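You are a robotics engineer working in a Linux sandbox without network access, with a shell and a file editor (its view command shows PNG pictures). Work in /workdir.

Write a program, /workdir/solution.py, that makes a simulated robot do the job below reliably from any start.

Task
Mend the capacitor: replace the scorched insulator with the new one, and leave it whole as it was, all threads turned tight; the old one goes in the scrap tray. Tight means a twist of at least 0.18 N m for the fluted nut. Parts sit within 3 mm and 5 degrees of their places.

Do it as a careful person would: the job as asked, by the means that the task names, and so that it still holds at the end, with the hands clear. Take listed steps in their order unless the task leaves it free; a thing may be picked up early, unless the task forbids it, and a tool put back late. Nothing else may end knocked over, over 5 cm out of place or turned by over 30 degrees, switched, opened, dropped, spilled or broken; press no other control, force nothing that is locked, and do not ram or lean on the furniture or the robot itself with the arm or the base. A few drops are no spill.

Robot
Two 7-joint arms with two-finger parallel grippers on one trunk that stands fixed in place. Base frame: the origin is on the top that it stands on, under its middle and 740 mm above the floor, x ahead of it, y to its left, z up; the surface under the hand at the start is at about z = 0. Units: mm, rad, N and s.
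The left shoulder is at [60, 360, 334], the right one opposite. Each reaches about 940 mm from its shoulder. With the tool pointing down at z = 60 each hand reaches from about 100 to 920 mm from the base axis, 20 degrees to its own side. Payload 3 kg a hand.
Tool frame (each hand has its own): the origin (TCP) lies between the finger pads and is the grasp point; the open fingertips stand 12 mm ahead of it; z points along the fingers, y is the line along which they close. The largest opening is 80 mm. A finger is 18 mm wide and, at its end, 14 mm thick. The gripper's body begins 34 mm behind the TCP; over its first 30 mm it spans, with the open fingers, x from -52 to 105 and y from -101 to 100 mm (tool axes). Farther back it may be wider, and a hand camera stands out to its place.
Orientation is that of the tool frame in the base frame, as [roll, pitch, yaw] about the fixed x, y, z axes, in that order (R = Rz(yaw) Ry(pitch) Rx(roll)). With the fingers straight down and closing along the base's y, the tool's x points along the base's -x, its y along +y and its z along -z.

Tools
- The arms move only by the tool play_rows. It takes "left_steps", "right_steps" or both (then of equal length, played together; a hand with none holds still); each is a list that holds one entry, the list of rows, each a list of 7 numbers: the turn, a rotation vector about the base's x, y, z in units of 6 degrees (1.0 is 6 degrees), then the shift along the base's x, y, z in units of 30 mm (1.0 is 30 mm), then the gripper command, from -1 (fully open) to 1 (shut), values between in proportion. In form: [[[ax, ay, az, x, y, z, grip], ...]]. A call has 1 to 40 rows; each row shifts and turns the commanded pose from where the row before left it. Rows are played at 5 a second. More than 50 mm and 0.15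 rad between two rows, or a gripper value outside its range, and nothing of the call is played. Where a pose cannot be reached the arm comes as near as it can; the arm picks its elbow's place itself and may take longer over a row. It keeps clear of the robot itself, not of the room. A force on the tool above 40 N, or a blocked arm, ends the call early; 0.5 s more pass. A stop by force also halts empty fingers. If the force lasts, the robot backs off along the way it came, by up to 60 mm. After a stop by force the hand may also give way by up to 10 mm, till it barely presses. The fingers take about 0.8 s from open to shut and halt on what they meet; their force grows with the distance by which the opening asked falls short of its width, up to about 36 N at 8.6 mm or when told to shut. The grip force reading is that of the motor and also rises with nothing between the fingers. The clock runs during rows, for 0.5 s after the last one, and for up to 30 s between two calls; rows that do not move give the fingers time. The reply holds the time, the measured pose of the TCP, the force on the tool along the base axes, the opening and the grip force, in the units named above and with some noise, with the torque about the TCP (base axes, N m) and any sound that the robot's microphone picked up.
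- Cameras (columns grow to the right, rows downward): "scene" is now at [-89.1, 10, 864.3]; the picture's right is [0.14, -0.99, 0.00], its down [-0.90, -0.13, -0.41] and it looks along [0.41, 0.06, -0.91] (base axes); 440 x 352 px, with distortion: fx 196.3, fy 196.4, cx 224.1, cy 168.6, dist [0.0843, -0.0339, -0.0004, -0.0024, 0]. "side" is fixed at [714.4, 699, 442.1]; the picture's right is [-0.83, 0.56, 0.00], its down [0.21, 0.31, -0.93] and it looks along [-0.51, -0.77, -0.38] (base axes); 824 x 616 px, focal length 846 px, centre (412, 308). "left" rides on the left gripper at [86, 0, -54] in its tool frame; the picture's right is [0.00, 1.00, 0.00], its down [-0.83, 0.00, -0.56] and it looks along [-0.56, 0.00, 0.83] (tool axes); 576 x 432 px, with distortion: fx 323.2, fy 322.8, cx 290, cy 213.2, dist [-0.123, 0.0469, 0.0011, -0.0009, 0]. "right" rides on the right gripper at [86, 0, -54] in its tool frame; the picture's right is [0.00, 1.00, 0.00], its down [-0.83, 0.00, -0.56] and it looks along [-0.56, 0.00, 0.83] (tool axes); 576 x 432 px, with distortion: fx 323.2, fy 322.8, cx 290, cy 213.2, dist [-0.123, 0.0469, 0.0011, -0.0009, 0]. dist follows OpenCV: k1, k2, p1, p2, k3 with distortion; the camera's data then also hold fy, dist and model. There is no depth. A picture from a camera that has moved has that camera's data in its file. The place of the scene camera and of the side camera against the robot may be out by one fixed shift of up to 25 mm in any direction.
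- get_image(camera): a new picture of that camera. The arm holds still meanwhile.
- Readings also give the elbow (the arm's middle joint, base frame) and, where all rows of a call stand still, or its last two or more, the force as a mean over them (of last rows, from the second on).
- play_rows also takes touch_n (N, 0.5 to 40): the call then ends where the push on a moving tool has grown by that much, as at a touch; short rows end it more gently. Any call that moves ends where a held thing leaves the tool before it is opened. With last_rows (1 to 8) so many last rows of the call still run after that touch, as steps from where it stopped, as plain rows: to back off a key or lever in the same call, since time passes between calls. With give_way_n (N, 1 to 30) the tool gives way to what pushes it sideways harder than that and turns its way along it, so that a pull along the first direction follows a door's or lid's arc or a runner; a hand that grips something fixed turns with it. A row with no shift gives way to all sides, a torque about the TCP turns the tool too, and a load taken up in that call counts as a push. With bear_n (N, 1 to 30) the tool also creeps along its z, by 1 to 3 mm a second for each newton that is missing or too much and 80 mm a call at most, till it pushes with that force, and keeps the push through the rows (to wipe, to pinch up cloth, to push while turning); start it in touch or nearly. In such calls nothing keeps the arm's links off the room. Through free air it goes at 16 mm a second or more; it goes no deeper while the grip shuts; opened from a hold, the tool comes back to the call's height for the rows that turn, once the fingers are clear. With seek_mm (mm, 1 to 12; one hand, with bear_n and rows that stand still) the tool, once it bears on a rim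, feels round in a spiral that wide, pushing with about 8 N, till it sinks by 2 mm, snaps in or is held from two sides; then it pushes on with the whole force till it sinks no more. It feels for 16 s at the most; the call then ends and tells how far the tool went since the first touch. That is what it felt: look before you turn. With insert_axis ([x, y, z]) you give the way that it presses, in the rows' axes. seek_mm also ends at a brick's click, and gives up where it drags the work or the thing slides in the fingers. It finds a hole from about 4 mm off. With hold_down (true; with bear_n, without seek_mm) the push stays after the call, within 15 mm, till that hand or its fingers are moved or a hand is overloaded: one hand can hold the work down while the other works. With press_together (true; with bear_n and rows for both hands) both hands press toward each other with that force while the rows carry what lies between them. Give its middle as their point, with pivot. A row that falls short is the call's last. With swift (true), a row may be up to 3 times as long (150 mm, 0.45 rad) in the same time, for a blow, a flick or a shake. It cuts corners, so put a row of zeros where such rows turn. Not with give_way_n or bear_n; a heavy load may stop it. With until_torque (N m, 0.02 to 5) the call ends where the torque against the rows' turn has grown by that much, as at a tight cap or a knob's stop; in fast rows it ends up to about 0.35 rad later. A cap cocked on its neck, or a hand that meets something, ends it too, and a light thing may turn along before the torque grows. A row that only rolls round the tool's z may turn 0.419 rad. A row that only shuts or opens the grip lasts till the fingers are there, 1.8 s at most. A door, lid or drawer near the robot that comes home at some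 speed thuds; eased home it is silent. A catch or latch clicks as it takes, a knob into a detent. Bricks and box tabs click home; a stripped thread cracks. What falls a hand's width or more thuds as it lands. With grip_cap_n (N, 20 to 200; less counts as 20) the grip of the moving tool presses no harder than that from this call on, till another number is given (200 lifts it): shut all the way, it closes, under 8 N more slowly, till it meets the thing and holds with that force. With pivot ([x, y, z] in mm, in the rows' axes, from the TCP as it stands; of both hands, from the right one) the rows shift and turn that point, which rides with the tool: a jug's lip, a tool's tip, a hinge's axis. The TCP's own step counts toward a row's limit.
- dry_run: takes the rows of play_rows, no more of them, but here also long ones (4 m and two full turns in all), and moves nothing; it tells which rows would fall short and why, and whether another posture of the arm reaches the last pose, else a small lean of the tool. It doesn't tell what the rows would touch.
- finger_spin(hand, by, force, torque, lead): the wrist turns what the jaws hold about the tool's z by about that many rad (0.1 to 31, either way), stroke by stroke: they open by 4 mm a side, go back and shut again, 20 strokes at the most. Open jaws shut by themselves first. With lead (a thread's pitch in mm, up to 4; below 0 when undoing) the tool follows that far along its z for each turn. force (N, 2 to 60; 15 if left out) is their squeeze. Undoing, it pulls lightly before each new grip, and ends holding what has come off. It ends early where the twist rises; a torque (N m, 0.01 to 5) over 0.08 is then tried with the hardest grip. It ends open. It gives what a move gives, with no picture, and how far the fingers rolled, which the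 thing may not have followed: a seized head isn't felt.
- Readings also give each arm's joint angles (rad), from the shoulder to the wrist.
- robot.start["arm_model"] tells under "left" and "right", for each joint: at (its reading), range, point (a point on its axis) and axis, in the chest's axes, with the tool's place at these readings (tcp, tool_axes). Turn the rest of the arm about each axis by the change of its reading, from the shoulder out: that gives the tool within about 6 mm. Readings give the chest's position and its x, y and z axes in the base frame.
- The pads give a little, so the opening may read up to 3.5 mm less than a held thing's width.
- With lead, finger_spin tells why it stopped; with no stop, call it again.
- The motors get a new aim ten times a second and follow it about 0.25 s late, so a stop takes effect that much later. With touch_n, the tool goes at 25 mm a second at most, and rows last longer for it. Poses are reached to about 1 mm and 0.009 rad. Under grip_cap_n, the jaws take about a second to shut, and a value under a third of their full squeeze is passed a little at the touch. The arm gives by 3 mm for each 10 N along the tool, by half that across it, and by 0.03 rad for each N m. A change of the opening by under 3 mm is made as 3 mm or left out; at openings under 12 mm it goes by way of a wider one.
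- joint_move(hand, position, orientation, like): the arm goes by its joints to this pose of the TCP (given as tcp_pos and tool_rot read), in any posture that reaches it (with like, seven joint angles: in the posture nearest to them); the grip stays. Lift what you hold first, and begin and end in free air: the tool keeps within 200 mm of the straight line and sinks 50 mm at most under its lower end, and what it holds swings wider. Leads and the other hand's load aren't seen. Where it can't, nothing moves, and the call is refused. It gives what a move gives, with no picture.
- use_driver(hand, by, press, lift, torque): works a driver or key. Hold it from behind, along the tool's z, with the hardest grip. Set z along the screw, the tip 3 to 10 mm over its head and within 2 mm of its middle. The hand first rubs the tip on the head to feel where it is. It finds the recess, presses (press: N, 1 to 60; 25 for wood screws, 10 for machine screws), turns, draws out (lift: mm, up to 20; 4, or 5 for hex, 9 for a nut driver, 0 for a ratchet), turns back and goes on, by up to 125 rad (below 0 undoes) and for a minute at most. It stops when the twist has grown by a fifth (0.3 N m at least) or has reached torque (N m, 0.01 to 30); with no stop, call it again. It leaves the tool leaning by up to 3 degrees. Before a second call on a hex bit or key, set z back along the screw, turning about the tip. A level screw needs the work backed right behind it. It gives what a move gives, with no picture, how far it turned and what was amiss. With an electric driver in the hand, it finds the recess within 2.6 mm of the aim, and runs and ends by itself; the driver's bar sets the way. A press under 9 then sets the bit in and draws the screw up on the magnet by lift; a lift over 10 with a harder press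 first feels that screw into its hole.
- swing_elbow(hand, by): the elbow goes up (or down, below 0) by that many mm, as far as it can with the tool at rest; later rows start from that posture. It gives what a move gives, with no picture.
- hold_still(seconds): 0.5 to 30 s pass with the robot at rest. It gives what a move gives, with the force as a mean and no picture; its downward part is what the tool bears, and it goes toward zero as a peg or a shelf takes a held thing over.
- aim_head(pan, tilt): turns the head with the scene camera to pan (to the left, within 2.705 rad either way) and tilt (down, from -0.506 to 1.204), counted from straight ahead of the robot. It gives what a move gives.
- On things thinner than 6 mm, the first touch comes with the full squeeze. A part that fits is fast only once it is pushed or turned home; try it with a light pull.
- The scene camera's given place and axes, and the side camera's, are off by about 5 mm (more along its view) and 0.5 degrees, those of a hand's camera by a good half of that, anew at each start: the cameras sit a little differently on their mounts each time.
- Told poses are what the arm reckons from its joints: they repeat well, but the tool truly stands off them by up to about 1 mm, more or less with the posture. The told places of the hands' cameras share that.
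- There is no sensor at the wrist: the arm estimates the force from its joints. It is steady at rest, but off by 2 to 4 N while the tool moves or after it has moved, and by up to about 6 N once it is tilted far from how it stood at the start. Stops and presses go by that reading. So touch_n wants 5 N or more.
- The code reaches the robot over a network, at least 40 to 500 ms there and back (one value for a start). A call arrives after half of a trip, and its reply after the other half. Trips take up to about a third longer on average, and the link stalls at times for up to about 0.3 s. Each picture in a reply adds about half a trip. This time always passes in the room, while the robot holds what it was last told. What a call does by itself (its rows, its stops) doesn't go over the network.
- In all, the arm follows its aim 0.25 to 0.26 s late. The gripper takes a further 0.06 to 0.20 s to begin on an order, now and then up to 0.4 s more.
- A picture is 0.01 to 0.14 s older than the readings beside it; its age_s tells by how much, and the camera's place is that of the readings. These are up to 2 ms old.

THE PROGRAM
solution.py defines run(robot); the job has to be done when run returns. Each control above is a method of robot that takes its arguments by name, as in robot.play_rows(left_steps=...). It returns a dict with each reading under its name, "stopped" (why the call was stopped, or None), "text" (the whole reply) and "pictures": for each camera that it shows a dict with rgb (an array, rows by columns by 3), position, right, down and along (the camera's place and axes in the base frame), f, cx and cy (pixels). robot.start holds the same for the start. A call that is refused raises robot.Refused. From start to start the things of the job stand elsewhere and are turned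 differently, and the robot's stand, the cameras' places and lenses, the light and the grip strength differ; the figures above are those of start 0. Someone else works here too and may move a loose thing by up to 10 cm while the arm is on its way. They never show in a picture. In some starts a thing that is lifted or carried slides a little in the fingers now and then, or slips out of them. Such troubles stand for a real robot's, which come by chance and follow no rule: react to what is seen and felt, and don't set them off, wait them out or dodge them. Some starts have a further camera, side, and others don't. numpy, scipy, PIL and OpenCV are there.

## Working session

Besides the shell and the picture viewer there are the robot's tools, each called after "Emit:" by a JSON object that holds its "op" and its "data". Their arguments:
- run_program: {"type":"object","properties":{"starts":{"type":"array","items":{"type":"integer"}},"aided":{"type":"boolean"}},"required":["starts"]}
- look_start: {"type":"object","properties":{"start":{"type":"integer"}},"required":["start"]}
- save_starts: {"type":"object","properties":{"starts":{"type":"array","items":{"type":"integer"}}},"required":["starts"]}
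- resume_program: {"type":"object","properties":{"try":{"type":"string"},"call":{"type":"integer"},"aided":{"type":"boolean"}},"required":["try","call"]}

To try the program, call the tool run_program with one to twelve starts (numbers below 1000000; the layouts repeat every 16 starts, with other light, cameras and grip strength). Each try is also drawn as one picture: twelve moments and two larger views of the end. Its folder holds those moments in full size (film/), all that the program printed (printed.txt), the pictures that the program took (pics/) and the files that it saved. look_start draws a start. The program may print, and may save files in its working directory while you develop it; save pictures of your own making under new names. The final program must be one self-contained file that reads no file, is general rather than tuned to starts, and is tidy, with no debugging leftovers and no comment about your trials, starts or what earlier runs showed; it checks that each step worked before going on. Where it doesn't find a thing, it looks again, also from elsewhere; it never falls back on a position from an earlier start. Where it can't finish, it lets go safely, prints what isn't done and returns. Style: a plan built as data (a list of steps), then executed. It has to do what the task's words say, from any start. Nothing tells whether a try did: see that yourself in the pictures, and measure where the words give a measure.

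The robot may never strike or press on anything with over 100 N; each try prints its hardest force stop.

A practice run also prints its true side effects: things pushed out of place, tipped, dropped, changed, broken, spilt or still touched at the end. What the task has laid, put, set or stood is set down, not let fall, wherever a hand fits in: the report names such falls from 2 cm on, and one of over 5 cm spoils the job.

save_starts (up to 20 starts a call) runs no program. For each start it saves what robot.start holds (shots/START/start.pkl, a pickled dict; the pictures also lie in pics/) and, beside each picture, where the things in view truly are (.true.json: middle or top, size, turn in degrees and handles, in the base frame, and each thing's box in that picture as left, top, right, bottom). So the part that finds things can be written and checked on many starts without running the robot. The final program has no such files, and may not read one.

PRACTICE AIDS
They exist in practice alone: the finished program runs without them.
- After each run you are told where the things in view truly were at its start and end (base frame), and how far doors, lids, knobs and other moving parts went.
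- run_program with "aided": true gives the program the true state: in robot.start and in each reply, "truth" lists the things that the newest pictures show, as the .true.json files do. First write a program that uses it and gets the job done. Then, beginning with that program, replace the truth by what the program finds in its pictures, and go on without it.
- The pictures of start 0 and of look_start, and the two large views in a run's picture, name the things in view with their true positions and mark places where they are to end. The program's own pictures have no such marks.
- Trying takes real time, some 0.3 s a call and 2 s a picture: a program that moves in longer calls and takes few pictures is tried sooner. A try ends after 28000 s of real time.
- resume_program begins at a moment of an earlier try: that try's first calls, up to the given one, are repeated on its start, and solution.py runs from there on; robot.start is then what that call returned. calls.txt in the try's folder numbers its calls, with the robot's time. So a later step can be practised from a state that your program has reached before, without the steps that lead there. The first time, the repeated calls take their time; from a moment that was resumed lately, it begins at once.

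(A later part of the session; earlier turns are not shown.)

Emit:
{"op": "run_program", "data": {"starts": [100,101,102,103,104,105,106,107,108,109,110,111]}}

```text
start 100: the program ran to its end; ended at 1146 s after 656 calls; force stops 0; side effects: none; picture: runs/030_start100/film.png
truly, at the start (base frame, mm): capacitor chassis middle [276.0, 180.0, 46.0], turned -72.0 degrees; stand-off middle [260.0, 228.0, 28.0], turned -72.0 degrees; stand-off middle [291.0, 133.0, 28.0], turned -72.0 degrees; new insulator middle [243.0, -64.0, 25.0], turned -107.0 degrees; terminal plate middle [276.0, 180.0, 72.0], turned -72.0 degrees; clamp bridge middle [276.0, 180.0, 64.0], turned -72.0 degrees; fluted nut middle [260.0, 228.0, 76.0], turned -72.0 degrees; fluted nut middle [291.0, 133.0, 76.0], turned -72.0 degrees; scorched insulator middle [276.0, 180.0, 50.0], turned -72.0 degrees; scrap top [430.0, -145.0, 4.0], turned -82.0 degrees; leaflet middle [545.0, 242.0, 133.0], turned -79.0 degrees; spares carton middle [650.0, 650.0, 85.0], turned -93.0 degrees; scrap tray middle [430.0, -145.0, 18.0], turned -82.0 degrees; plate rest middle [240.0, 400.0, 11.0], turned -90.0 degrees; insulator rest middle [243.0, -64.0, 11.0], turned -107.0 degrees
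truly, at the end (base frame, mm): capacitor chassis middle [276.0, 180.0, 46.0], turned -72.0 degrees; stand-off middle [260.0, 228.0, 28.0], turned -72.0 degrees; stand-off middle [291.0, 133.0, 28.0], turned -72.0 degrees; new insulator middle [275.0, 180.0, 50.0], turned -72.0 degrees; terminal plate middle [276.0, 181.0, 72.0], turned -72.0 degrees; clamp bridge middle [275.0, 180.0, 64.0], turned -72.0 degrees; fluted nut middle [260.0, 228.0, 76.0], turned -42.0 degrees; fluted nut middle [291.0, 133.0, 76.0], turned -76.0 degrees; scorched insulator middle [430.0, -142.0, 7.0], turned -82.0 degrees; scrap top [430.0, -145.0, 4.0], turned -82.0 degrees; leaflet middle [545.0, 242.0, 133.0], turned -79.0 degrees; insulator rest middle [243.0, -64.0, 11.0], turned -107.0 degrees; plate rest middle [240.0, 400.0, 11.0], turned -90.0 degrees
take off terminal plate: the terminal plate slipped out of the fingers
The capacitor is mended and the scorched insulator lies in the scrap tray.

start 101: the program ran to its end; ended at 879 s after 628 calls; force stops 0; side effects: none; picture: runs/030_start101/film.png
truly, at the start (base frame, mm): capacitor chassis middle [191.0, 124.0, 46.0], turned -88.0 degrees; stand-off middle [189.0, 173.0, 28.0], turned -88.0 degrees; stand-off middle [192.0, 74.0, 28.0], turned -88.0 degrees; new insulator middle [250.0, -95.0, 25.0], turned -102.0 degrees; terminal plate middle [191.0, 124.0, 72.0], turned -88.0 degrees; clamp bridge middle [191.0, 124.0, 64.0], turned -88.0 degrees; fluted nut middle [189.0, 173.0, 76.0], turned -88.0 degrees; fluted nut middle [192.0, 74.0, 76.0], turned -88.0 degrees; scorched insulator middle [191.0, 124.0, 50.0], turned -88.0 degrees; scrap top [475.0, -114.0, 4.0], turned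 -93.0 degrees; leaflet middle [447.0, 254.0, 133.0], turned -88.0 degrees; spares carton middle [650.0, 650.0, 85.0], turned -93.0 degrees; scrap tray middle [475.0, -114.0, 18.0], turned -93.0 degrees; plate rest middle [240.0, 400.0, 11.0], turned -90.0 degrees
truly, at the end (base frame, mm): capacitor chassis middle [190.0, 123.0, 46.0], turned -88.0 degrees; stand-off middle [189.0, 173.0, 28.0], turned -88.0 degrees; stand-off middle [192.0, 73.0, 28.0], turned -88.0 degrees; new insulator middle [190.0, 124.0, 50.0], turned -88.0 degrees; terminal plate middle [190.0, 124.0, 72.0], turned -88.0 degrees; clamp bridge middle [190.0, 124.0, 64.0], turned -88.0 degrees; fluted nut middle [189.0, 173.0, 76.0], turned -130.0 degrees; fluted nut middle [192.0, 73.0, 76.0], turned 135.0 degrees; scorched insulator middle [480.0, -111.0, 7.0], turned -93.0 degrees; scrap top [478.0, -113.0, 4.0], turned -93.0 degrees; insulator rest middle [249.0, -95.0, 11.0], turned -102.0 degrees; leaflet middle [447.0, 254.0, 133.0], turned -88.0 degrees
The capacitor is mended and the scorched insulator lies in the scrap tray.

start 102: the program ran to its end; ended at 1044 s after 716 calls; force stops 0; side effects: none; picture: runs/030_start102/film.png
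truly, at the start (base frame, mm): capacitor chassis middle [223.0, 245.0, 46.0], turned -70.0 degrees; stand-off middle [206.0, 291.0, 28.0], turned -70.0 degrees; stand-off middle [241.0, 198.0, 28.0], turned -70.0 degrees; lower plate middle [223.0, 245.0, 45.0], turned -70.0 degrees; new insulator middle [251.0, -47.0, 25.0], turned -92.0 degrees; terminal plate middle [223.0, 245.0, 72.0], turned -70.0 degrees; clamp bridge middle [223.0, 245.0, 64.0], turned -70.0 degrees; fluted nut middle [206.0, 291.0, 76.0], turned -70.0 degrees; fluted nut middle [241.0, 198.0, 76.0], turned -70.0 degrees; scorched insulator middle [223.0, 245.0, 50.0], turned -70.0 degrees; scrap top [433.0, -38.0, 4.0], turned -70.0 degrees; leaflet middle [510.0, 359.0, 133.0], turned -95.0 degrees; scrap tray middle [433.0, -38.0, 18.0], turned -70.0 degrees; plate rest middle [240.0, 500.0, 11.0], turned -90.0 degrees
truly, at the end (base frame, mm): capacitor chassis middle [228.0, 242.0, 46.0], turned -70.0 degrees; stand-off middle [211.0, 289.0, 28.0], turned -70.0 degrees; stand-off middle [245.0, 195.0, 28.0], turned -70.0 degrees; lower plate middle [228.0, 241.0, 45.0], turned -70.0 degrees; new insulator middle [228.0, 243.0, 50.0], turned -70.0 degrees; terminal plate middle [229.0, 242.0, 72.0], turned -70.0 degrees; clamp bridge middle [228.0, 242.0, 64.0], turned -70.0 degrees; fluted nut middle [211.0, 289.0, 76.0], turned -60.0 degrees; fluted nut middle [245.0, 195.0, 76.0], turned -41.0 degrees; scorched insulator middle [433.0, -31.0, 7.0], turned -70.0 degrees; scrap top [434.0, -36.0, 4.0], turned -71.0 degrees; leaflet middle [510.0, 359.0, 133.0], turned -95.0 degrees; insulator rest middle [251.0, -47.0, 11.0], turned -92.0 degrees; plate rest middle [240.0, 500.0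, 11.0], turned -90.0 degrees; scrap tray middle [434.0, -36.0, 18.0], turned -71.0 degrees
The capacitor is mended and the scorched insulator lies in the scrap tray.

start 103: the program ran to its end; ended at 1030 s after 688 calls; force stops 0; side effects: none; picture: runs/030_start103/film.png
truly, at the start (base frame, mm): capacitor chassis middle [173.0, 149.0, 46.0], turned -78.0 degrees; stand-off middle [162.0, 198.0, 28.0], turned -78.0 degrees; stand-off middle [183.0, 100.0, 28.0], turned -78.0 degrees; lower plate middle [173.0, 149.0, 45.0], turned -78.0 degrees; new insulator middle [344.0, -193.0, 25.0], turned -62.0 degrees; terminal plate middle [173.0, 149.0, 72.0], turned -78.0 degrees; clamp bridge middle [173.0, 149.0, 64.0], turned -78.0 degrees; fluted nut middle [162.0, 198.0, 76.0], turned -78.0 degrees; fluted nut middle [183.0, 100.0, 76.0], turned -78.0 degrees; scorched insulator middle [173.0, 149.0, 50.0], turned -78.0 degrees; scrap top [359.0, 50.0, 4.0], turned -86.0 degrees; leaflet middle [574.0, 105.0, 133.0], turned -95.0 degrees; spares carton middle [650.0, 600.0, 85.0], turned -93.0 degrees; scrap tray middle [359.0, 50.0, 18.0], turned -86.0 degrees; plate rest middle [240.0, 350.0, 11.0], turned -90.0 degrees; insulator rest middle [344.0, -193.0, 11.0], turned -62.0 degrees
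truly, at the end (base frame, mm): capacitor chassis middle [177.0, 147.0, 46.0], turned -79.0 degrees; stand-off middle [167.0, 196.0, 28.0], turned -79.0 degrees; stand-off middle [187.0, 98.0, 28.0], turned -79.0 degrees; lower plate middle [176.0, 147.0, 45.0], turned -79.0 degrees; new insulator middle [177.0, 148.0, 50.0], turned -79.0 degrees; terminal plate middle [177.0, 148.0, 72.0], turned -79.0 degrees; clamp bridge middle [176.0, 147.0, 64.0], turned -79.0 degrees; fluted nut middle [167.0, 196.0, 76.0], turned -61.0 degrees; fluted nut middle [187.0, 98.0, 76.0], turned -51.0 degrees; scorched insulator middle [361.0, 51.0, 7.0], turned -84.0 degrees; scrap top [361.0, 50.0, 4.0], turned -85.0 degrees; scrap tray middle [361.0, 50.0, 18.0], turned -85.0 degrees; plate rest middle [240.0, 350.0, 11.0], turned -90.0 degrees
The capacitor is mended and the scorched insulator lies in the scrap tray.

start 104: the program ran to its end; ended at 1031 s after 747 calls; force stops 0; side effects: none; picture: runs/030_start104/film.png
truly, at the start (base frame, mm): capacitor chassis middle [283.0, 87.0, 46.0], turned -67.0 degrees; stand-off middle [264.0, 133.0, 28.0], turned -67.0 degrees; stand-off middle [302.0, 41.0, 28.0], turned -67.0 degrees; lower plate middle [283.0, 87.0, 45.0], turned -67.0 degrees; new insulator middle [110.0, -142.0, 25.0], turned -111.0 degrees; terminal plate middle [283.0, 87.0, 72.0], turned -67.0 degrees; clamp bridge middle [283.0, 87.0, 64.0], turned -67.0 degrees; fluted nut middle [264.0, 133.0, 76.0], turned -67.0 degrees; fluted nut middle [302.0, 41.0, 76.0], turned -67.0 degrees; scorched insulator middle [283.0, 87.0, 50.0], turned -67.0 degrees; scrap top [397.0, -231.0, 4.0], turned -109.0 degrees; leaflet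 middle [531.0, 149.0, 133.0], turned -91.0 degrees; scrap tray middle [397.0, -231.0, 18.0], turned -109.0 degrees; plate rest middle [240.0, 300.0, 11.0], turned -90.0 degrees; spares carton middle [650.0, 550.0, 85.0], turned -93.0 degrees
truly, at the end (base frame, mm): capacitor chassis middle [283.0, 86.0, 46.0], turned -67.0 degrees; stand-off middle [263.0, 132.0, 28.0], turned -67.0 degrees; stand-off middle [302.0, 40.0, 28.0], turned -67.0 degrees; lower plate middle [283.0, 86.0, 45.0], turned -67.0 degrees; new insulator middle [282.0, 85.0, 50.0], turned -67.0 degrees; terminal plate middle [282.0, 86.0, 72.0], turned -67.0 degrees; clamp bridge middle [282.0, 86.0, 64.0], turned -67.0 degrees; fluted nut middle [263.0, 132.0, 76.0], turned -38.0 degrees; fluted nut middle [302.0, 40.0, 76.0], turned -7.0 degrees; scorched insulator middle [397.0, -228.0, 7.0], turned -109.0 degrees; scrap top [396.0, -231.0, 4.0], turned -109.0 degrees; leaflet middle [532.0, 149.0, 133.0], turned -91.0 degrees; plate rest middle [240.0, 300.0, 11.0], turned -90.0 degrees; insulator rest middle [110.0, -142.0, 11.0], turned -111.0 degrees; scrap tray middle [396.0, -231.0, 18.0], turned -109.0 degrees
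put on new insulator: the new insulator slipped out of the fingers
put on new insulator: the new insulator slipped out of the fingers
The capacitor is mended and the scorched insulator lies in the scrap tray.

start 105: the program ran to its end; ended at 1091 s after 649 calls; force stops 0; side effects: none; picture: runs/030_start105/film.png
truly, at the start (base frame, mm): capacitor chassis middle [148.0, 126.0, 46.0], turned -75.0 degrees; stand-off middle [136.0, 175.0, 28.0], turned -75.0 degrees; stand-off middle [161.0, 78.0, 28.0], turned -75.0 degrees; lower plate middle [148.0, 126.0, 45.0], turned -75.0 degrees; new insulator middle [251.0, -116.0, 25.0], turned -92.0 degrees; terminal plate middle [148.0, 126.0, 72.0], turned -75.0 degrees; clamp bridge middle [148.0, 126.0, 64.0], turned -75.0 degrees; fluted nut middle [136.0, 175.0, 76.0], turned -75.0 degrees; fluted nut middle [161.0, 78.0, 76.0], turned -75.0 degrees; scorched insulator middle [148.0, 126.0, 50.0], turned -75.0 degrees; scrap top [396.0, -150.0, 4.0], turned -105.0 degrees; leaflet middle [551.0, 228.0, 133.0], turned -92.0 degrees; scrap tray middle [396.0, -150.0, 18.0], turned -105.0 degrees; spares carton middle [650.0, 650.0, 85.0], turned -93.0 degrees; insulator rest middle [251.0, -116.0, 11.0], turned -92.0 degrees
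truly, at the end (base frame, mm): capacitor chassis middle [146.0, 105.0, 46.0], turned -75.0 degrees; stand-off middle [133.0, 153.0, 28.0], turned -75.0 degrees; stand-off middle [159.0, 57.0, 28.0], turned -75.0 degrees; lower plate middle [146.0, 105.0, 45.0], turned -75.0 degrees; new insulator middle [145.0, 105.0, 50.0], turned -75.0 degrees; terminal plate middle [145.0, 105.0, 72.0], turned -75.0 degrees; clamp bridge middle [145.0, 105.0, 64.0], turned -75.0 degrees; fluted nut middle [133.0, 153.0, 76.0], turned -23.0 degrees; fluted nut middle [159.0, 57.0, 76.0], turned -30.0 degrees; scorched insulator middle [398.0, -148.0, 7.0], turned -106.0 degrees; scrap top [397.0, -151.0, 4.0], turned -106.0 degrees; insulator rest middle [251.0, -116.0, 11.0], turned -92.0 degrees
The capacitor is mended and the scorched insulator lies in the scrap tray.

start 106: the program ran to its end; ended at 543 s after 327 calls; force stops 0; side effects: none; picture: runs/030_start106/film.png
truly, at the start (base frame, mm): capacitor chassis middle [225.0, 221.0, 46.0], turned -90.0 degrees; stand-off middle [225.0, 271.0, 28.0], turned -90.0 degrees; stand-off middle [224.0, 171.0, 28.0], turned -90.0 degrees; lower plate middle [225.0, 221.0, 45.0], turned -90.0 degrees; new insulator middle [125.0, -9.0, 25.0], turned -82.0 degrees; terminal plate middle [225.0, 221.0, 72.0], turned -90.0 degrees; clamp bridge middle [225.0, 221.0, 64.0], turned -90.0 degrees; fluted nut middle [225.0, 271.0, 76.0], turned -90.0 degrees; fluted nut middle [224.0, 171.0, 76.0], turned -90.0 degrees; scorched insulator middle [225.0, 221.0, 50.0], turned -90.0 degrees; scrap top [386.0, 3.0, 4.0], turned -95.0 degrees; leaflet middle [569.0, 210.0, 133.0], turned -92.0 degrees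; scrap tray middle [386.0, 3.0, 18.0], turned -95.0 degrees; plate rest middle [240.0, 500.0, 11.0], turned -90.0 degrees
truly, at the end (base frame, mm): capacitor chassis middle [243.0, 200.0, 46.0], turned -90.0 degrees; stand-off middle [243.0, 250.0, 28.0], turned -90.0 degrees; stand-off middle [244.0, 150.0, 28.0], turned -90.0 degrees; lower plate middle [244.0, 200.0, 45.0], turned -90.0 degrees; new insulator middle [125.0, -9.0, 25.0], turned -82.0 degrees; terminal plate middle [260.0, -8.0, 19.0], turned -75.0 degrees; clamp bridge middle [93.0, 173.0, 5.0], turned -116.0 degrees; fluted nut middle [345.0, 210.0, 7.0], turned -48.0 degrees; fluted nut middle [333.0, 306.0, 7.0], turned -42.0 degrees; scorched insulator middle [416.0, -248.0, 3.0], turned -73.0 degrees; scrap top [386.0, 3.0, 4.0], turned -95.0 degrees; scrap tray middle [386.0, 3.0, 18.0], turned -95.0 degrees
scrap scorched insulator: the hand has no way to bring the scorched insulator to the scrap tray
scrap scorched insulator: the hand has no way to bring the scorched insulator to the scrap tray
scrap scorched insulator: the hand has no way to bring the scorched insulator to the scrap tray
scrap scorched insulator: the hand has no way to bring the scorched insulator to the scrap tray
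scrap scorched insulator: the hand has no way to bring the scorched insulator to the scrap tray
scrap scorched insulator: the hand has no way to bring the scorched insulator to the scrap tray
scrap scorched insulator: the hand has no way to bring the scorched insulator to the scrap tray
scrap scorched insulator: the hand has no way to bring the scorched insulator to the scrap tray
Not done: scrap scorched insulator; put on new insulator; put on terminal plate; put on clamp bridge; put on first nut; screw tight first nut; put on second nut; screw tight second nut; put back capacitor; inspect capacitor; withdraw

start 107: the program ran to its end; ended at 762 s after 487 calls; force stops 0; side effects: none; picture: runs/030_start107/film.png
truly, at the start (base frame, mm): capacitor chassis middle [233.0, 265.0, 46.0], turned -109.0 degrees; stand-off middle [250.0, 312.0, 28.0], turned -109.0 degrees; stand-off middle [217.0, 218.0, 28.0], turned -109.0 degrees; lower plate middle [233.0, 265.0, 45.0], turned -109.0 degrees; new insulator middle [154.0, -14.0, 25.0], turned -87.0 degrees; terminal plate middle [233.0, 265.0, 72.0], turned -109.0 degrees; clamp bridge middle [233.0, 265.0, 64.0], turned -109.0 degrees; fluted nut middle [250.0, 312.0, 76.0], turned -109.0 degrees; fluted nut middle [217.0, 218.0, 76.0], turned -109.0 degrees; scorched insulator middle [233.0, 265.0, 50.0], turned -109.0 degrees; scrap top [299.0, -68.0, 4.0], turned -107.0 degrees; leaflet middle [577.0, 166.0, 133.0], turned -80.0 degrees; plate rest middle [240.0, 500.0, 11.0], turned -90.0 degrees; spares carton middle [650.0, 750.0, 85.0], turned -93.0 degrees
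truly, at the end (base frame, mm): capacitor chassis middle [251.0, 256.0, 46.0], turned -107.0 degrees; stand-off middle [266.0, 304.0, 28.0], turned -107.0 degrees; stand-off middle [236.0, 208.0, 28.0], turned -107.0 degrees; lower plate middle [251.0, 256.0, 45.0], turned -107.0 degrees; new insulator middle [154.0, -14.0, 25.0], turned -87.0 degrees; terminal plate middle [251.0, 256.0, 72.0], turned -107.0 degrees; clamp bridge middle [251.0, 256.0, 72.0], turned -107.0 degrees; fluted nut middle [225.0, 100.0, 7.0], turned -175.0 degrees; fluted nut middle [344.0, 223.0, 7.0], turned -69.0 degrees; scorched insulator middle [251.0, 256.0, 51.0], turned -107.0 degrees; scrap top [299.0, -68.0, 4.0], turned -107.0 degrees; leaflet middle [577.0, 166.0, 133.0], turned -80.0 degrees; scrap tray middle [299.0, -68.0, 18.0], turned -107.0 degrees; insulator rest middle [154.0, -14.0, 11.0], turned -87.0 degrees
take off clamp bridge: the clamp bridge slipped out of the fingers
take off clamp bridge: the hand has no way to grip the clamp bridge
take off clamp bridge: the hand has no way to grip the clamp bridge
take off clamp bridge: the hand has no way to grip the clamp bridge
take off clamp bridge: the hand has no way to grip the clamp bridge
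take off clamp bridge: the hand has no way to grip the clamp bridge
take off clamp bridge: the hand has no way to grip the clamp bridge
take off clamp bridge: the hand has no way to grip the clamp bridge
Not done: take off clamp bridge; take off terminal plate; scrap scorched insulator; put on new insulator; put on terminal plate; put on clamp bridge; put on first nut; screw tight first nut; put on second nut; screw tight second nut; put back capacitor; inspect capacitor; withdraw

start 108: the program ran to its end; ended at 1087 s after 693 calls; force stops 0; side effects: none; picture: runs/030_start108/film.png
truly, at the start (base frame, mm): capacitor chassis middle [218.0, 224.0, 46.0], turned -102.0 degrees; stand-off middle [229.0, 273.0, 28.0], turned -102.0 degrees; stand-off middle [207.0, 175.0, 28.0], turned -102.0 degrees; new insulator middle [253.0, -39.0, 25.0], turned -85.0 degrees; terminal plate middle [218.0, 224.0, 72.0], turned -102.0 degrees; clamp bridge middle [218.0, 224.0, 64.0], turned -102.0 degrees; fluted nut middle [229.0, 273.0, 76.0], turned -102.0 degrees; fluted nut middle [207.0, 175.0, 76.0], turned -102.0 degrees; scorched insulator middle [218.0, 224.0, 50.0], turned -102.0 degrees; scrap top [370.0, -70.0, 4.0], turned -90.0 degrees; leaflet middle [567.0, 106.0, 133.0], turned -81.0 degrees; scrap tray middle [370.0, -70.0, 18.0], turned -90.0 degrees; plate rest middle [240.0, 450.0, 11.0], turned -90.0 degrees; insulator rest middle [253.0, -39.0, 11.0], turned -85.0 degrees
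truly, at the end (base frame, mm): capacitor chassis middle [222.0, 221.0, 46.0], turned -102.0 degrees; stand-off middle [233.0, 270.0, 28.0], turned -102.0 degrees; stand-off middle [212.0, 172.0, 28.0], turned -102.0 degrees; new insulator middle [222.0, 221.0, 50.0], turned -102.0 degrees; terminal plate middle [221.0, 221.0, 72.0], turned -102.0 degrees; clamp bridge middle [221.0, 222.0, 64.0], turned -102.0 degrees; fluted nut middle [233.0, 270.0, 76.0], turned -109.0 degrees; fluted nut middle [212.0, 172.0, 76.0], turned -92.0 degrees; scorched insulator middle [371.0, -68.0, 7.0], turned -90.0 degrees; scrap top [371.0, -70.0, 4.0], turned -90.0 degrees; insulator rest middle [253.0, -39.0, 11.0], turned -85.0 degrees; plate rest middle [240.0, 450.0, 11.0], turned -90.0 degrees; leaflet middle [567.0, 106.0, 133.0], turned -81.0 degrees; scrap tray middle [371.0, -70.0, 18.0], turned -90.0 degrees
The capacitor is mended and the scorched insulator lies in the scrap tray.

start 109: the program ran to its end; ended at 1225 s after 671 calls; force stops 0; side effects: none; picture: runs/030_start109/film.png
truly, at the start (base frame, mm): capacitor chassis middle [300.0, 152.0, 46.0], turned -109.0 degrees; stand-off middle [316.0, 199.0, 28.0], turned -109.0 degrees; stand-off middle [283.0, 105.0, 28.0], turned -109.0 degrees; new insulator middle [235.0, -82.0, 25.0], turned -90.0 degrees; terminal plate middle [300.0, 152.0, 72.0], turned -109.0 degrees; clamp bridge middle [300.0, 152.0, 64.0], turned -109.0 degrees; fluted nut middle [316.0, 199.0, 76.0], turned -109.0 degrees; fluted nut middle [283.0, 105.0, 76.0], turned -109.0 degrees; scorched insulator middle [300.0, 152.0, 50.0], turned -109.0 degrees; scrap top [383.0, -166.0, 4.0],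 turned -104.0 degrees; leaflet middle [578.0, 207.0, 133.0], turned -95.0 degrees; scrap tray middle [383.0, -166.0, 18.0], turned -104.0 degrees; plate rest middle [240.0, 400.0, 11.0], turned -90.0 degrees; spares carton middle [650.0, 650.0, 85.0], turned -93.0 degrees
truly, at the end (base frame, mm): capacitor chassis middle [300.0, 152.0, 46.0], turned -109.0 degrees; stand-off middle [316.0, 199.0, 28.0], turned -109.0 degrees; stand-off middle [283.0, 105.0, 28.0], turned -109.0 degrees; new insulator middle [300.0, 151.0, 50.0], turned -109.0 degrees; terminal plate middle [299.0, 151.0, 72.0], turned -109.0 degrees; clamp bridge middle [300.0, 151.0, 64.0], turned -110.0 degrees; fluted nut middle [316.0, 199.0, 76.0], turned -8.0 degrees; fluted nut middle [283.0, 104.0, 76.0], turned -82.0 degrees; scorched insulator middle [385.0, -164.0, 7.0], turned -105.0 degrees; scrap top [384.0, -166.0, 4.0], turned -105.0 degrees; insulator rest middle [235.0, -82.0, 11.0], turned -90.0 degrees; leaflet middle [578.0, 207.0, 133.0], turned -95.0 degrees; plate rest middle [240.0, 400.0, 11.0], turned -90.0 degrees; scrap tray middle [384.0, -166.0, 18.0], turned -105.0 degrees
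put on terminal plate: the terminal plate slipped out of the fingers
The capacitor is mended and the scorched insulator lies in the scrap tray.

start 110: the program ran to its end; ended at 951 s after 671 calls; force stops 0; side effects: none; picture: runs/030_start110/film.png
truly, at the start (base frame, mm): capacitor chassis middle [280.0, 273.0, 46.0], turned -148.0 degrees; stand-off middle [323.0, 299.0, 28.0], turned -148.0 degrees; stand-off middle [238.0, 247.0, 28.0], turned -148.0 degrees; lower plate middle [280.0, 273.0, 45.0], turned -148.0 degrees; new insulator middle [228.0, -48.0, 25.0], turned -86.0 degrees; terminal plate middle [280.0, 273.0, 72.0], turned -148.0 degrees; clamp bridge middle [280.0, 273.0, 64.0], turned -148.0 degrees; fluted nut middle [323.0, 299.0, 76.0], turned -148.0 degrees; fluted nut middle [238.0, 247.0, 76.0], turned -148.0 degrees; scorched insulator middle [280.0, 273.0, 50.0], turned -148.0 degrees; scrap top [374.0, -69.0, 4.0], turned -89.0 degrees; plate rest middle [240.0, 500.0, 11.0], turned -90.0 degrees; leaflet middle [562.0, 250.0, 133.0], turned -92.0 degrees; scrap tray middle [374.0, -69.0, 18.0], turned -89.0 degrees
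truly, at the end (base frame, mm): capacitor chassis middle [287.0, 272.0, 46.0], turned -148.0 degrees; stand-off middle [330.0, 299.0, 28.0], turned -148.0 degrees; stand-off middle [245.0, 246.0, 28.0], turned -148.0 degrees; lower plate middle [287.0, 272.0, 45.0], turned -148.0 degrees; new insulator middle [288.0, 274.0, 50.0], turned -148.0 degrees; terminal plate middle [288.0, 273.0, 72.0], turned -148.0 degrees; clamp bridge middle [288.0, 274.0, 64.0], turned -148.0 degrees; fluted nut middle [330.0, 299.0, 76.0], turned 169.0 degrees; fluted nut middle [245.0, 246.0, 76.0], turned -120.0 degrees; scorched insulator middle [373.0, -72.0, 7.0], turned 91.0 degrees; scrap top [373.0, -68.0, 4.0], turned -89.0 degrees; leaflet middle [562.0, 250.0, 133.0], turned -92.0 degrees; plate rest middle [240.0, 500.0, 11.0], turned -90.0 degrees; insulator rest middle [228.0, -48.0, 11.0], turned -86.0 degrees
The capacitor is mended and the scorched insulator lies in the scrap tray.

start 111: the program ran to its end; ended at 1169 s after 697 calls; force stops 0; side effects: none; picture: runs/030_start111/film.png
truly, at the start (base frame, mm): capacitor chassis middle [121.0, 203.0, 46.0], turned -158.0 degrees; stand-off middle [167.0, 222.0, 28.0], turned -158.0 degrees; stand-off middle [75.0, 184.0, 28.0], turned -158.0 degrees; lower plate middle [121.0, 203.0, 45.0], turned -158.0 degrees; new insulator middle [174.0, -77.0, 25.0], turned -79.0 degrees; terminal plate middle [121.0, 203.0, 72.0], turned -158.0 degrees; clamp bridge middle [121.0, 203.0, 64.0], turned -158.0 degrees; fluted nut middle [167.0, 222.0, 76.0], turned -158.0 degrees; fluted nut middle [75.0, 184.0, 76.0], turned -158.0 degrees; scorched insulator middle [121.0, 203.0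, 50.0], turned -158.0 degrees; scrap top [325.0, -104.0, 4.0], turned -103.0 degrees; leaflet middle [511.0, 267.0, 133.0], turned -87.0 degrees; spares carton middle [600.0, 700.0, 85.0], turned -93.0 degrees; plate rest middle [190.0, 450.0, 11.0], turned -90.0 degrees; scrap tray middle [325.0, -104.0, 18.0], turned -103.0 degrees
truly, at the end (base frame, mm): capacitor chassis middle [122.0, 197.0, 46.0], turned -165.0 degrees; stand-off middle [171.0, 210.0, 28.0], turned -165.0 degrees; stand-off middle [74.0, 184.0, 28.0], turned -165.0 degrees; lower plate middle [122.0, 197.0, 45.0], turned -165.0 degrees; new insulator middle [122.0, 198.0, 50.0], turned -165.0 degrees; terminal plate middle [122.0, 198.0, 72.0], turned -165.0 degrees; clamp bridge middle [122.0, 198.0, 64.0], turned -164.0 degrees; fluted nut middle [171.0, 210.0, 76.0], turned -99.0 degrees; fluted nut middle [74.0, 184.0, 76.0], turned -160.0 degrees; scorched insulator middle [325.0, -107.0, 7.0], turned 77.0 degrees; scrap top [325.0, -104.0, 4.0], turned -103.0 degrees; insulator rest middle [174.0, -77.0, 11.0], turned -79.0 degrees; leaflet middle [511.0, 267.0, 133.0], turned -87.0 degrees; plate rest middle [190.0, 450.0, 11.0], turned -90.0 degrees; scrap tray middle [325.0, -104.0, 18.0], turned -103.0 degrees
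The capacitor is mended and the scorched insulator lies in the scrap tray.
```

```bash
cd /workdir; ls runs/030_start106 runs/030_start107; ls runs/030_start107/pics | tail -20; ls runs/030_start106/pics | tail -12; head -c 600 runs/030_start107/calls.txt
```

```text
runs/030_start106:
calls.txt
film
film.png
pics
printed.txt
solution.py

runs/030_start107:
calls.txt
film
film.png
pics
printed.txt
solution.py
496_right.json
496_right.png
500_right.json
500_right.png
505_right.json
505_right.png
509_right.json
509_right.png
514_right.json
514_right.png
518_right.json
518_right.png
522_right.json
522_right.png
526_right.json
526_right.png
530_right.json
530_right.png
535_right.json
535_right.png
352_right.json
352_right.png
353_right.json
353_right.png
355_right.json
355_right.png
356_right.json
356_right.png
357_right.json
357_right.png
362_right.json
362_right.png
1 1.3 s play_rows
2 2.9 s play_rows
3 11.3 s play_rows
4 13.7 s joint_move
5 14.1 s dry_run
6 14.4 s dry_run
7 17.7 s play_rows
8 18.0 s get_image
9 18.6 s dry_run
10 18.9 s dry_run
11 21.6 s play_rows
12 21.9 s get_image
13 22.5 s dry_run
14 22.8 s dry_run
15 26.3 s play_rows
16 26.6 s get_image
17 27.1 s dry_run
18 27.5 s dry_run
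19 30.9 s play_rows
20 31.3 s get_image
21 36.9 s dry_run
22 37.2 s dry_run
23 39.8 s play_rows
24 40.1 s get_image
25 40.8 s dry_run
26 41.1 s dry_run
27 44.7 s play_rows
28 45.0 s get_image
29 45.6 s dry_run
30 46.0 s dry_run
31 48.8 s play_rows
32 49.1 s get_imag
```

View /workdir/runs/030_start106/film.png

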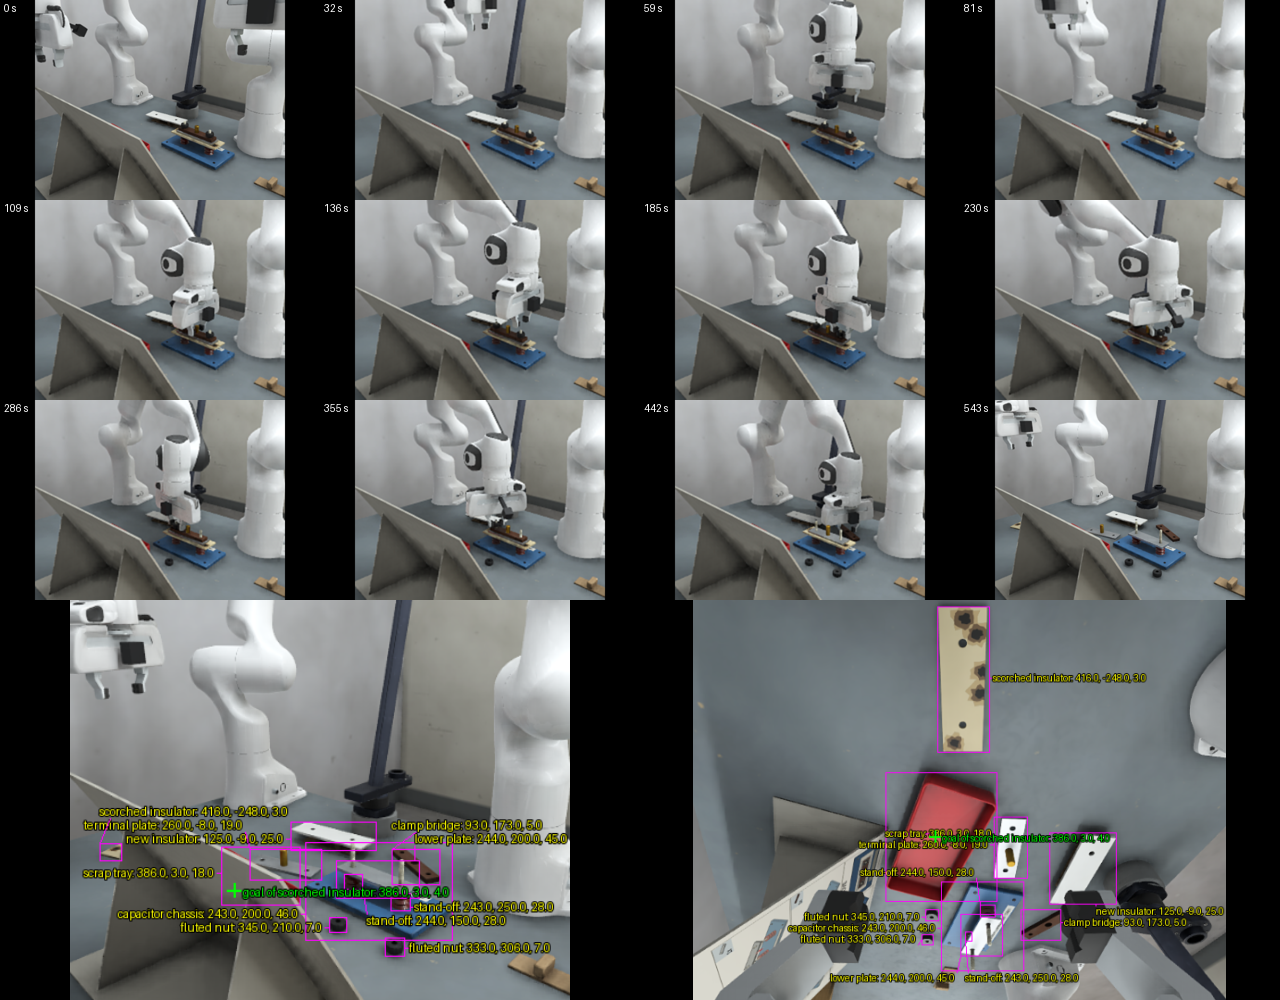

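View /workdir/runs/030_start107/film.png

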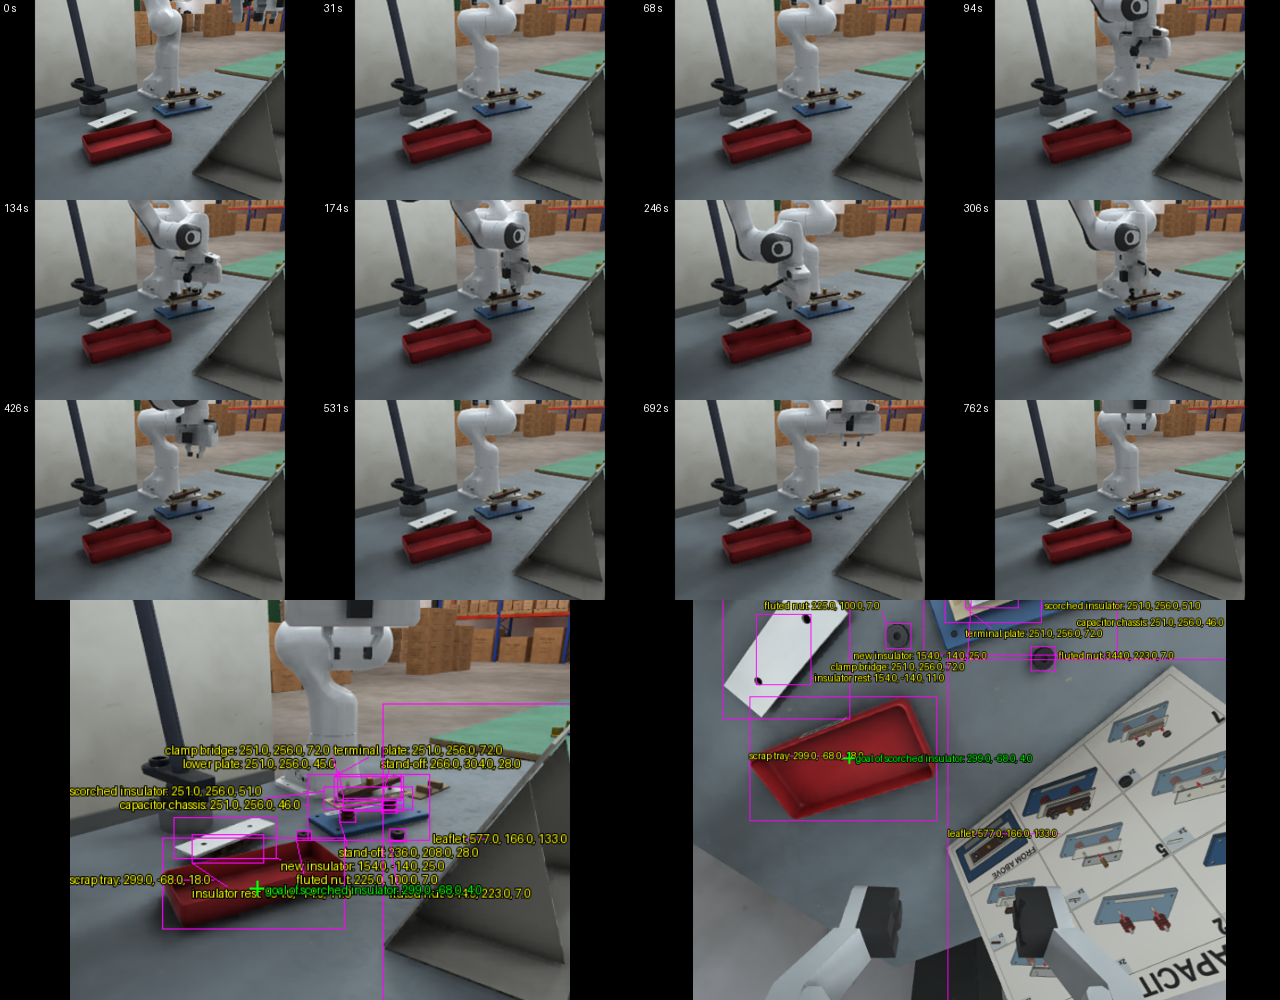

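```bash
cd /workdir; sed -n 1,60p dev/mock.py; cat dev/ed.py; ls runs/030_start107/pics | grep png | sed -n 20,60p | tr '\n' ' '; grep -c dry runs/030_start106/calls.txt; sed -n 296,320p runs/030_start106/calls.txt | tr '\n' ';'
```

```text
"""Runs the whole plan on a kinematic mock robot with stubbed vision, to catch plain errors."""
exec(open('/workdir/dev/t13.py').read().split("def f(p)")[0])
import traceback
class Mock:
    class Refused(Exception): pass
    def __init__(s,start):
        s.start=start; s.r={k:v for k,v in start.items() if k!='pictures'}; s.n=0; s.rows=0; s.minclear=1e9
        s.yaw={}
        for side in ('left','right'): s.yaw[side]=Arm(s,side).place[3]
    def dry_run(s,**k): s.n+=1; return dict(text='')
    def play_rows(s,**k):
        s.n+=1
        for side in ('left','right'):
            if side+'_steps' not in k: continue
            arm=s.job.arm if side=='right' else s.job.idle_arm
            rows=np.array(k[side+'_steps'][0]); assert 1<=len(rows)<=40 and np.isfinite(rows).all()
            s.rows+=len(rows)
            H=hand_frame(s.r,side)
            for r in rows:
                t=np.linalg.norm(r[:3])*math.radians(6); roll=np.abs(r[:2]).max()<0.02
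                if np.linalg.norm(r[3:6])*30>50 or t>(0.419 if roll else 0.15): raise RuntimeError('row too long %s'%r)
                H[:3,:3]=Rotation.from_rotvec(r[:3]*6,degrees=True).as_matrix()@H[:3,:3]; H[:3,3]+=r[3:6]*30
                p=pose_from(H,s.yaw[side]); s.yaw[side]=p[3]
                if side=='right' and s.job.bare is not None: s.minclear=min(s.minclear,arm.clearance(p))
            s.r=dict(s.r); s.r[side+'_tcp_pos']=list(H[:3,3]); s.r[side+'_tool_rot']=list(pose_from(H@FLIP)[:2:-1])
            s.r[side+'_joint angles']=[arm.sense*arm.azimuth(H[:3,3])]+[0]*5+[arm.sense*(arm.azimuth(H[:3,3])-s.yaw[side])]
            w=(1-rows[-1,6])*40
            if w<1 and side=='right':
                w=arm.load.kind.grip.width if arm.load else min((t for t in s.job.things.values() if t.kind.grip and t.kind.grip.opening-9<s.r['right_width']<t.kind.grip.opening+3 or t.kind is NUT),key=lambda t:np.linalg.norm(s.job.pose_of(t)[:3]+[0,0,t.kind.grip.height]-H[:3,3])).kind.grip.width
            s.r[side+'_width']=w
        return dict(s.r,stopped=None,text='')
    def finger_spin(s,**k): s.r=dict(s.r,right_width=32); return dict(s.r,stopped=None,text='fingers rolled: 0.2 rose to the torque')
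    def get_image(s,camera): s.n+=1; return dict(pictures={camera:s.start['pictures'][camera]})
def mock(s):
    known=bench(s); m=Mock(known.robot.start); job=m.job=Job(m)
    def recognise(thing,views,reach=130):
        if thing.pose is None: thing.pose=known.things[thing.name].pose.copy()
        thing.lost=False; return True
    job.recognise=recognise; job.check_hold=lambda v: True; job.in_place=lambda p,v: True
    job.measure_lift=lambda nut: None
    def cal(j,t): job.arm.doubt=1.0; [job.look_at(t.pose,z,turn,ahead=35) for z,turn in ((260, 0.0), (180, 1.5), (150, 3.0), (180, -1.5), (140, 0.0))]
    def td(z): job.arm.feel(z); return 0.0
    job.arm.touch_down=td
    globals()['bare_table']=lambda *a: known.bare
    t0=time.time()
    try:
        for st in PLAN:
            if st[0] is Job.calibrate: cal(job,job.capacitor); continue
            if not carry_out(job,st): job.give_up(); return '%d FAILED %s'%(s,title(st))
    except Exception: return '%d %s'%(s,traceback.format_exc()[-700:])
    return '%d ok calls %d rows %d minclear %.0f cpu %.0f'%(s,m.n,m.rows,m.minclear,time.time()-t0)
if __name__=='__main__':
    from multiprocessing import Pool
    with Pool(2) as P:
        for o in P.imap(mock,[int(a) for a in sys.argv[1:]] or range(16)): print(o,flush=True)
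def sub(f,a,b,n=1):
    p='/workdir/'+f if '/' in f else '/workdir/src/'+f; s=open(p).read()
    assert s.count(a)==n,(f,a,s.count(a)); open(p,'w').write(s.replace(a,b))
def between(f,a,b,new):
    p='/workdir/'+f if '/' in f else '/workdir/src/'+f; s=open(p).read()
    assert s.count(a)==1,(f,a,s.count(a)); i=s.index(a); j=s.index(b,i+1) if b else len(s)
    open(p,'w').write(s[:i]+new+s[j:])
094_right.png 100_right.png 104_right.png 112_right.png 124_right.png 136_right.png 149_right.png 165_right.png 173_right.png 179_right.png 193_right.png 196_right.png 203_right.png 214_right.png 225_right.png 237_right.png 253_right.png 260_right.png 266_right.png 280_right.png 283_right.png 294_right.png 299_right.png 303_right.png 307_right.png 312_right.png 316_right.png 320_right.png 324_right.png 328_right.png 333_right.png 338_right.png 342_right.png 347_right.png 352_right.png 356_right.png 361_right.png 365_right.png 370_right.png 374_right.png 378_right.png 55
296 495.4 s get_image;297 497.1 s play_rows;298 500.3 s play_rows;299 500.6 s get_image;300 501.9 s play_rows;301 504.1 s play_rows;302 505.7 s play_rows;303 507.8 s play_rows;304 511.5 s play_rows;305 511.8 s get_image;306 513.6 s play_rows;307 514.0 s get_image;308 514.6 s get_image;309 515.4 s get_image;310 516.0 s get_image;311 516.6 s get_image;312 517.2 s get_image;313 517.9 s get_image;314 519.0 s dry_run;315 519.4 s dry_run;316 520.9 s play_rows;317 525.9 s play_rows;318 526.3 s get_image;319 528.9 s play_rows;320 531.2 s play_rows;
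```

```bash
cd /workdir; cat dev/t13.py | head -40; python3 -c "
import cv2,numpy as np
ims=[cv2.imread('runs/030_start107/pics/%d_right.png'%n) for n in (294,299,303,307)]
cv2.imwrite('dev/o.png',np.vstack([np.hstack(ims[:2]),np.hstack(ims[2:])]))"
```

```text
"""Offline planning on all layouts."""
exec(open('/workdir/dev/t10.py').read().split("if __name__")[0])
TR={2:(310,-110,-2.0),11:(300,-65,-1.9)}
def bench(s):
    f=f'/workdir/dev/bench{s}.pkl'
    if os.path.exists(f):
        d=pickle.load(open(f,'rb')); job=Job(Fake(d['start'])); job.bare=d['bare']
        for n,p in d['poses'].items(): job.things[n].pose=p
    else:
        job=Job(Fake(pickle.load(open(f'/workdir/shots/{s}/start.pkl','rb')))); T=true_poses(s)
        for n,p in T.items(): job.things[n].pose=pose_at(*p)
        if job.tray.pose is None: job.tray.pose=pose_at(*TR[s][:2],0,TR[s][2])
        job.bare=(CELLS[...,0]>30)&(CELLS[...,0]<680)&(np.abs(CELLS[...,1])<420)&(distance(CELLS,np.array([60,360]))>110)&(distance(CELLS,np.array([60,-360]))>110)&(distance(CELLS,np.zeros(2))>70)&~((np.abs(CELLS-[240,400])<[25,70]).all(-1))&np.isinf(job.heights(8))
    job.arm.doubt=1.0
    job.idle_arm.reading=dict(job.idle_arm.reading,**{'left_joint angles':[job.idle_arm.sense*PARKING_AZIMUTH,0,0,0,0,0,0]}); job.arm.pillars=pillars_about(job.idle_arm)
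    return job
def f(p): return 'None' if p is None else '[%.0f %.0f %.2f%s]'%(p[0],p[1],p[3],' lean %.2f'%p[4] if abs(p[4])>.01 else '')
def one(s):
    job=bench(s); t0=time.time(); o=['%2d'%s]
    try:
        o.append('room %.1f'%job.elbow_room(job.capacitor.pose))
        site=job.work_site(); o.append('shift %s -> %.1f (%.0fs)'%(np.round((site-job.capacitor.pose)[:2]),job.elbow_room(site),time.time()-t0))
        if distance(site,job.capacitor.pose)>1:
            def fake_approach(thing,grasps):
                p,c=grasps(thing); o.append('capgrasp %.0f w%d'%(c.min(),thing.kind.grip.width)); raise StopIteration
            job.approach=fake_approach
            try: job.shift_capacitor(site)
            except StopIteration: pass
        job.capacitor.pose=site; job.work_site=lambda: site; job.make_room(job.capacitor)
        names=("terminal plate", "clamp bridge", "new insulator", "first nut", "second nut")
        job.survey=lambda: None
        t0=time.time(); job.keep_room_for(*[job.things[n] for n in names]); o.append('(%.0fs)'%(time.time()-t0))
        p,c=job.grasps(job.things['new insulator']); o.append('ins %.0f %s'%(c.min(),f(p[c.argmin()])))
        o.append('mounted '+' '.join('%.0f'%job.grasps(t)[1].min() for t in job.mounted()))
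        o.append('\n     berths '+' '.join('%s %.0f'%(f(job.things[n].berth),job.berths(job.things[n])[1].min(initial=1e9)) for n in names))
        th=job.things['scorched insulator']; th.mounted=False; job.arm.load=th; job.arm.hold=pose_at(0,0,-3.7)
        places,costs=job.tray_places()
        o.append('tray %.0f'%costs.min())
    except Setback as e: o.append('SETBACK %s'%e)
    return ' '.join(o)
```

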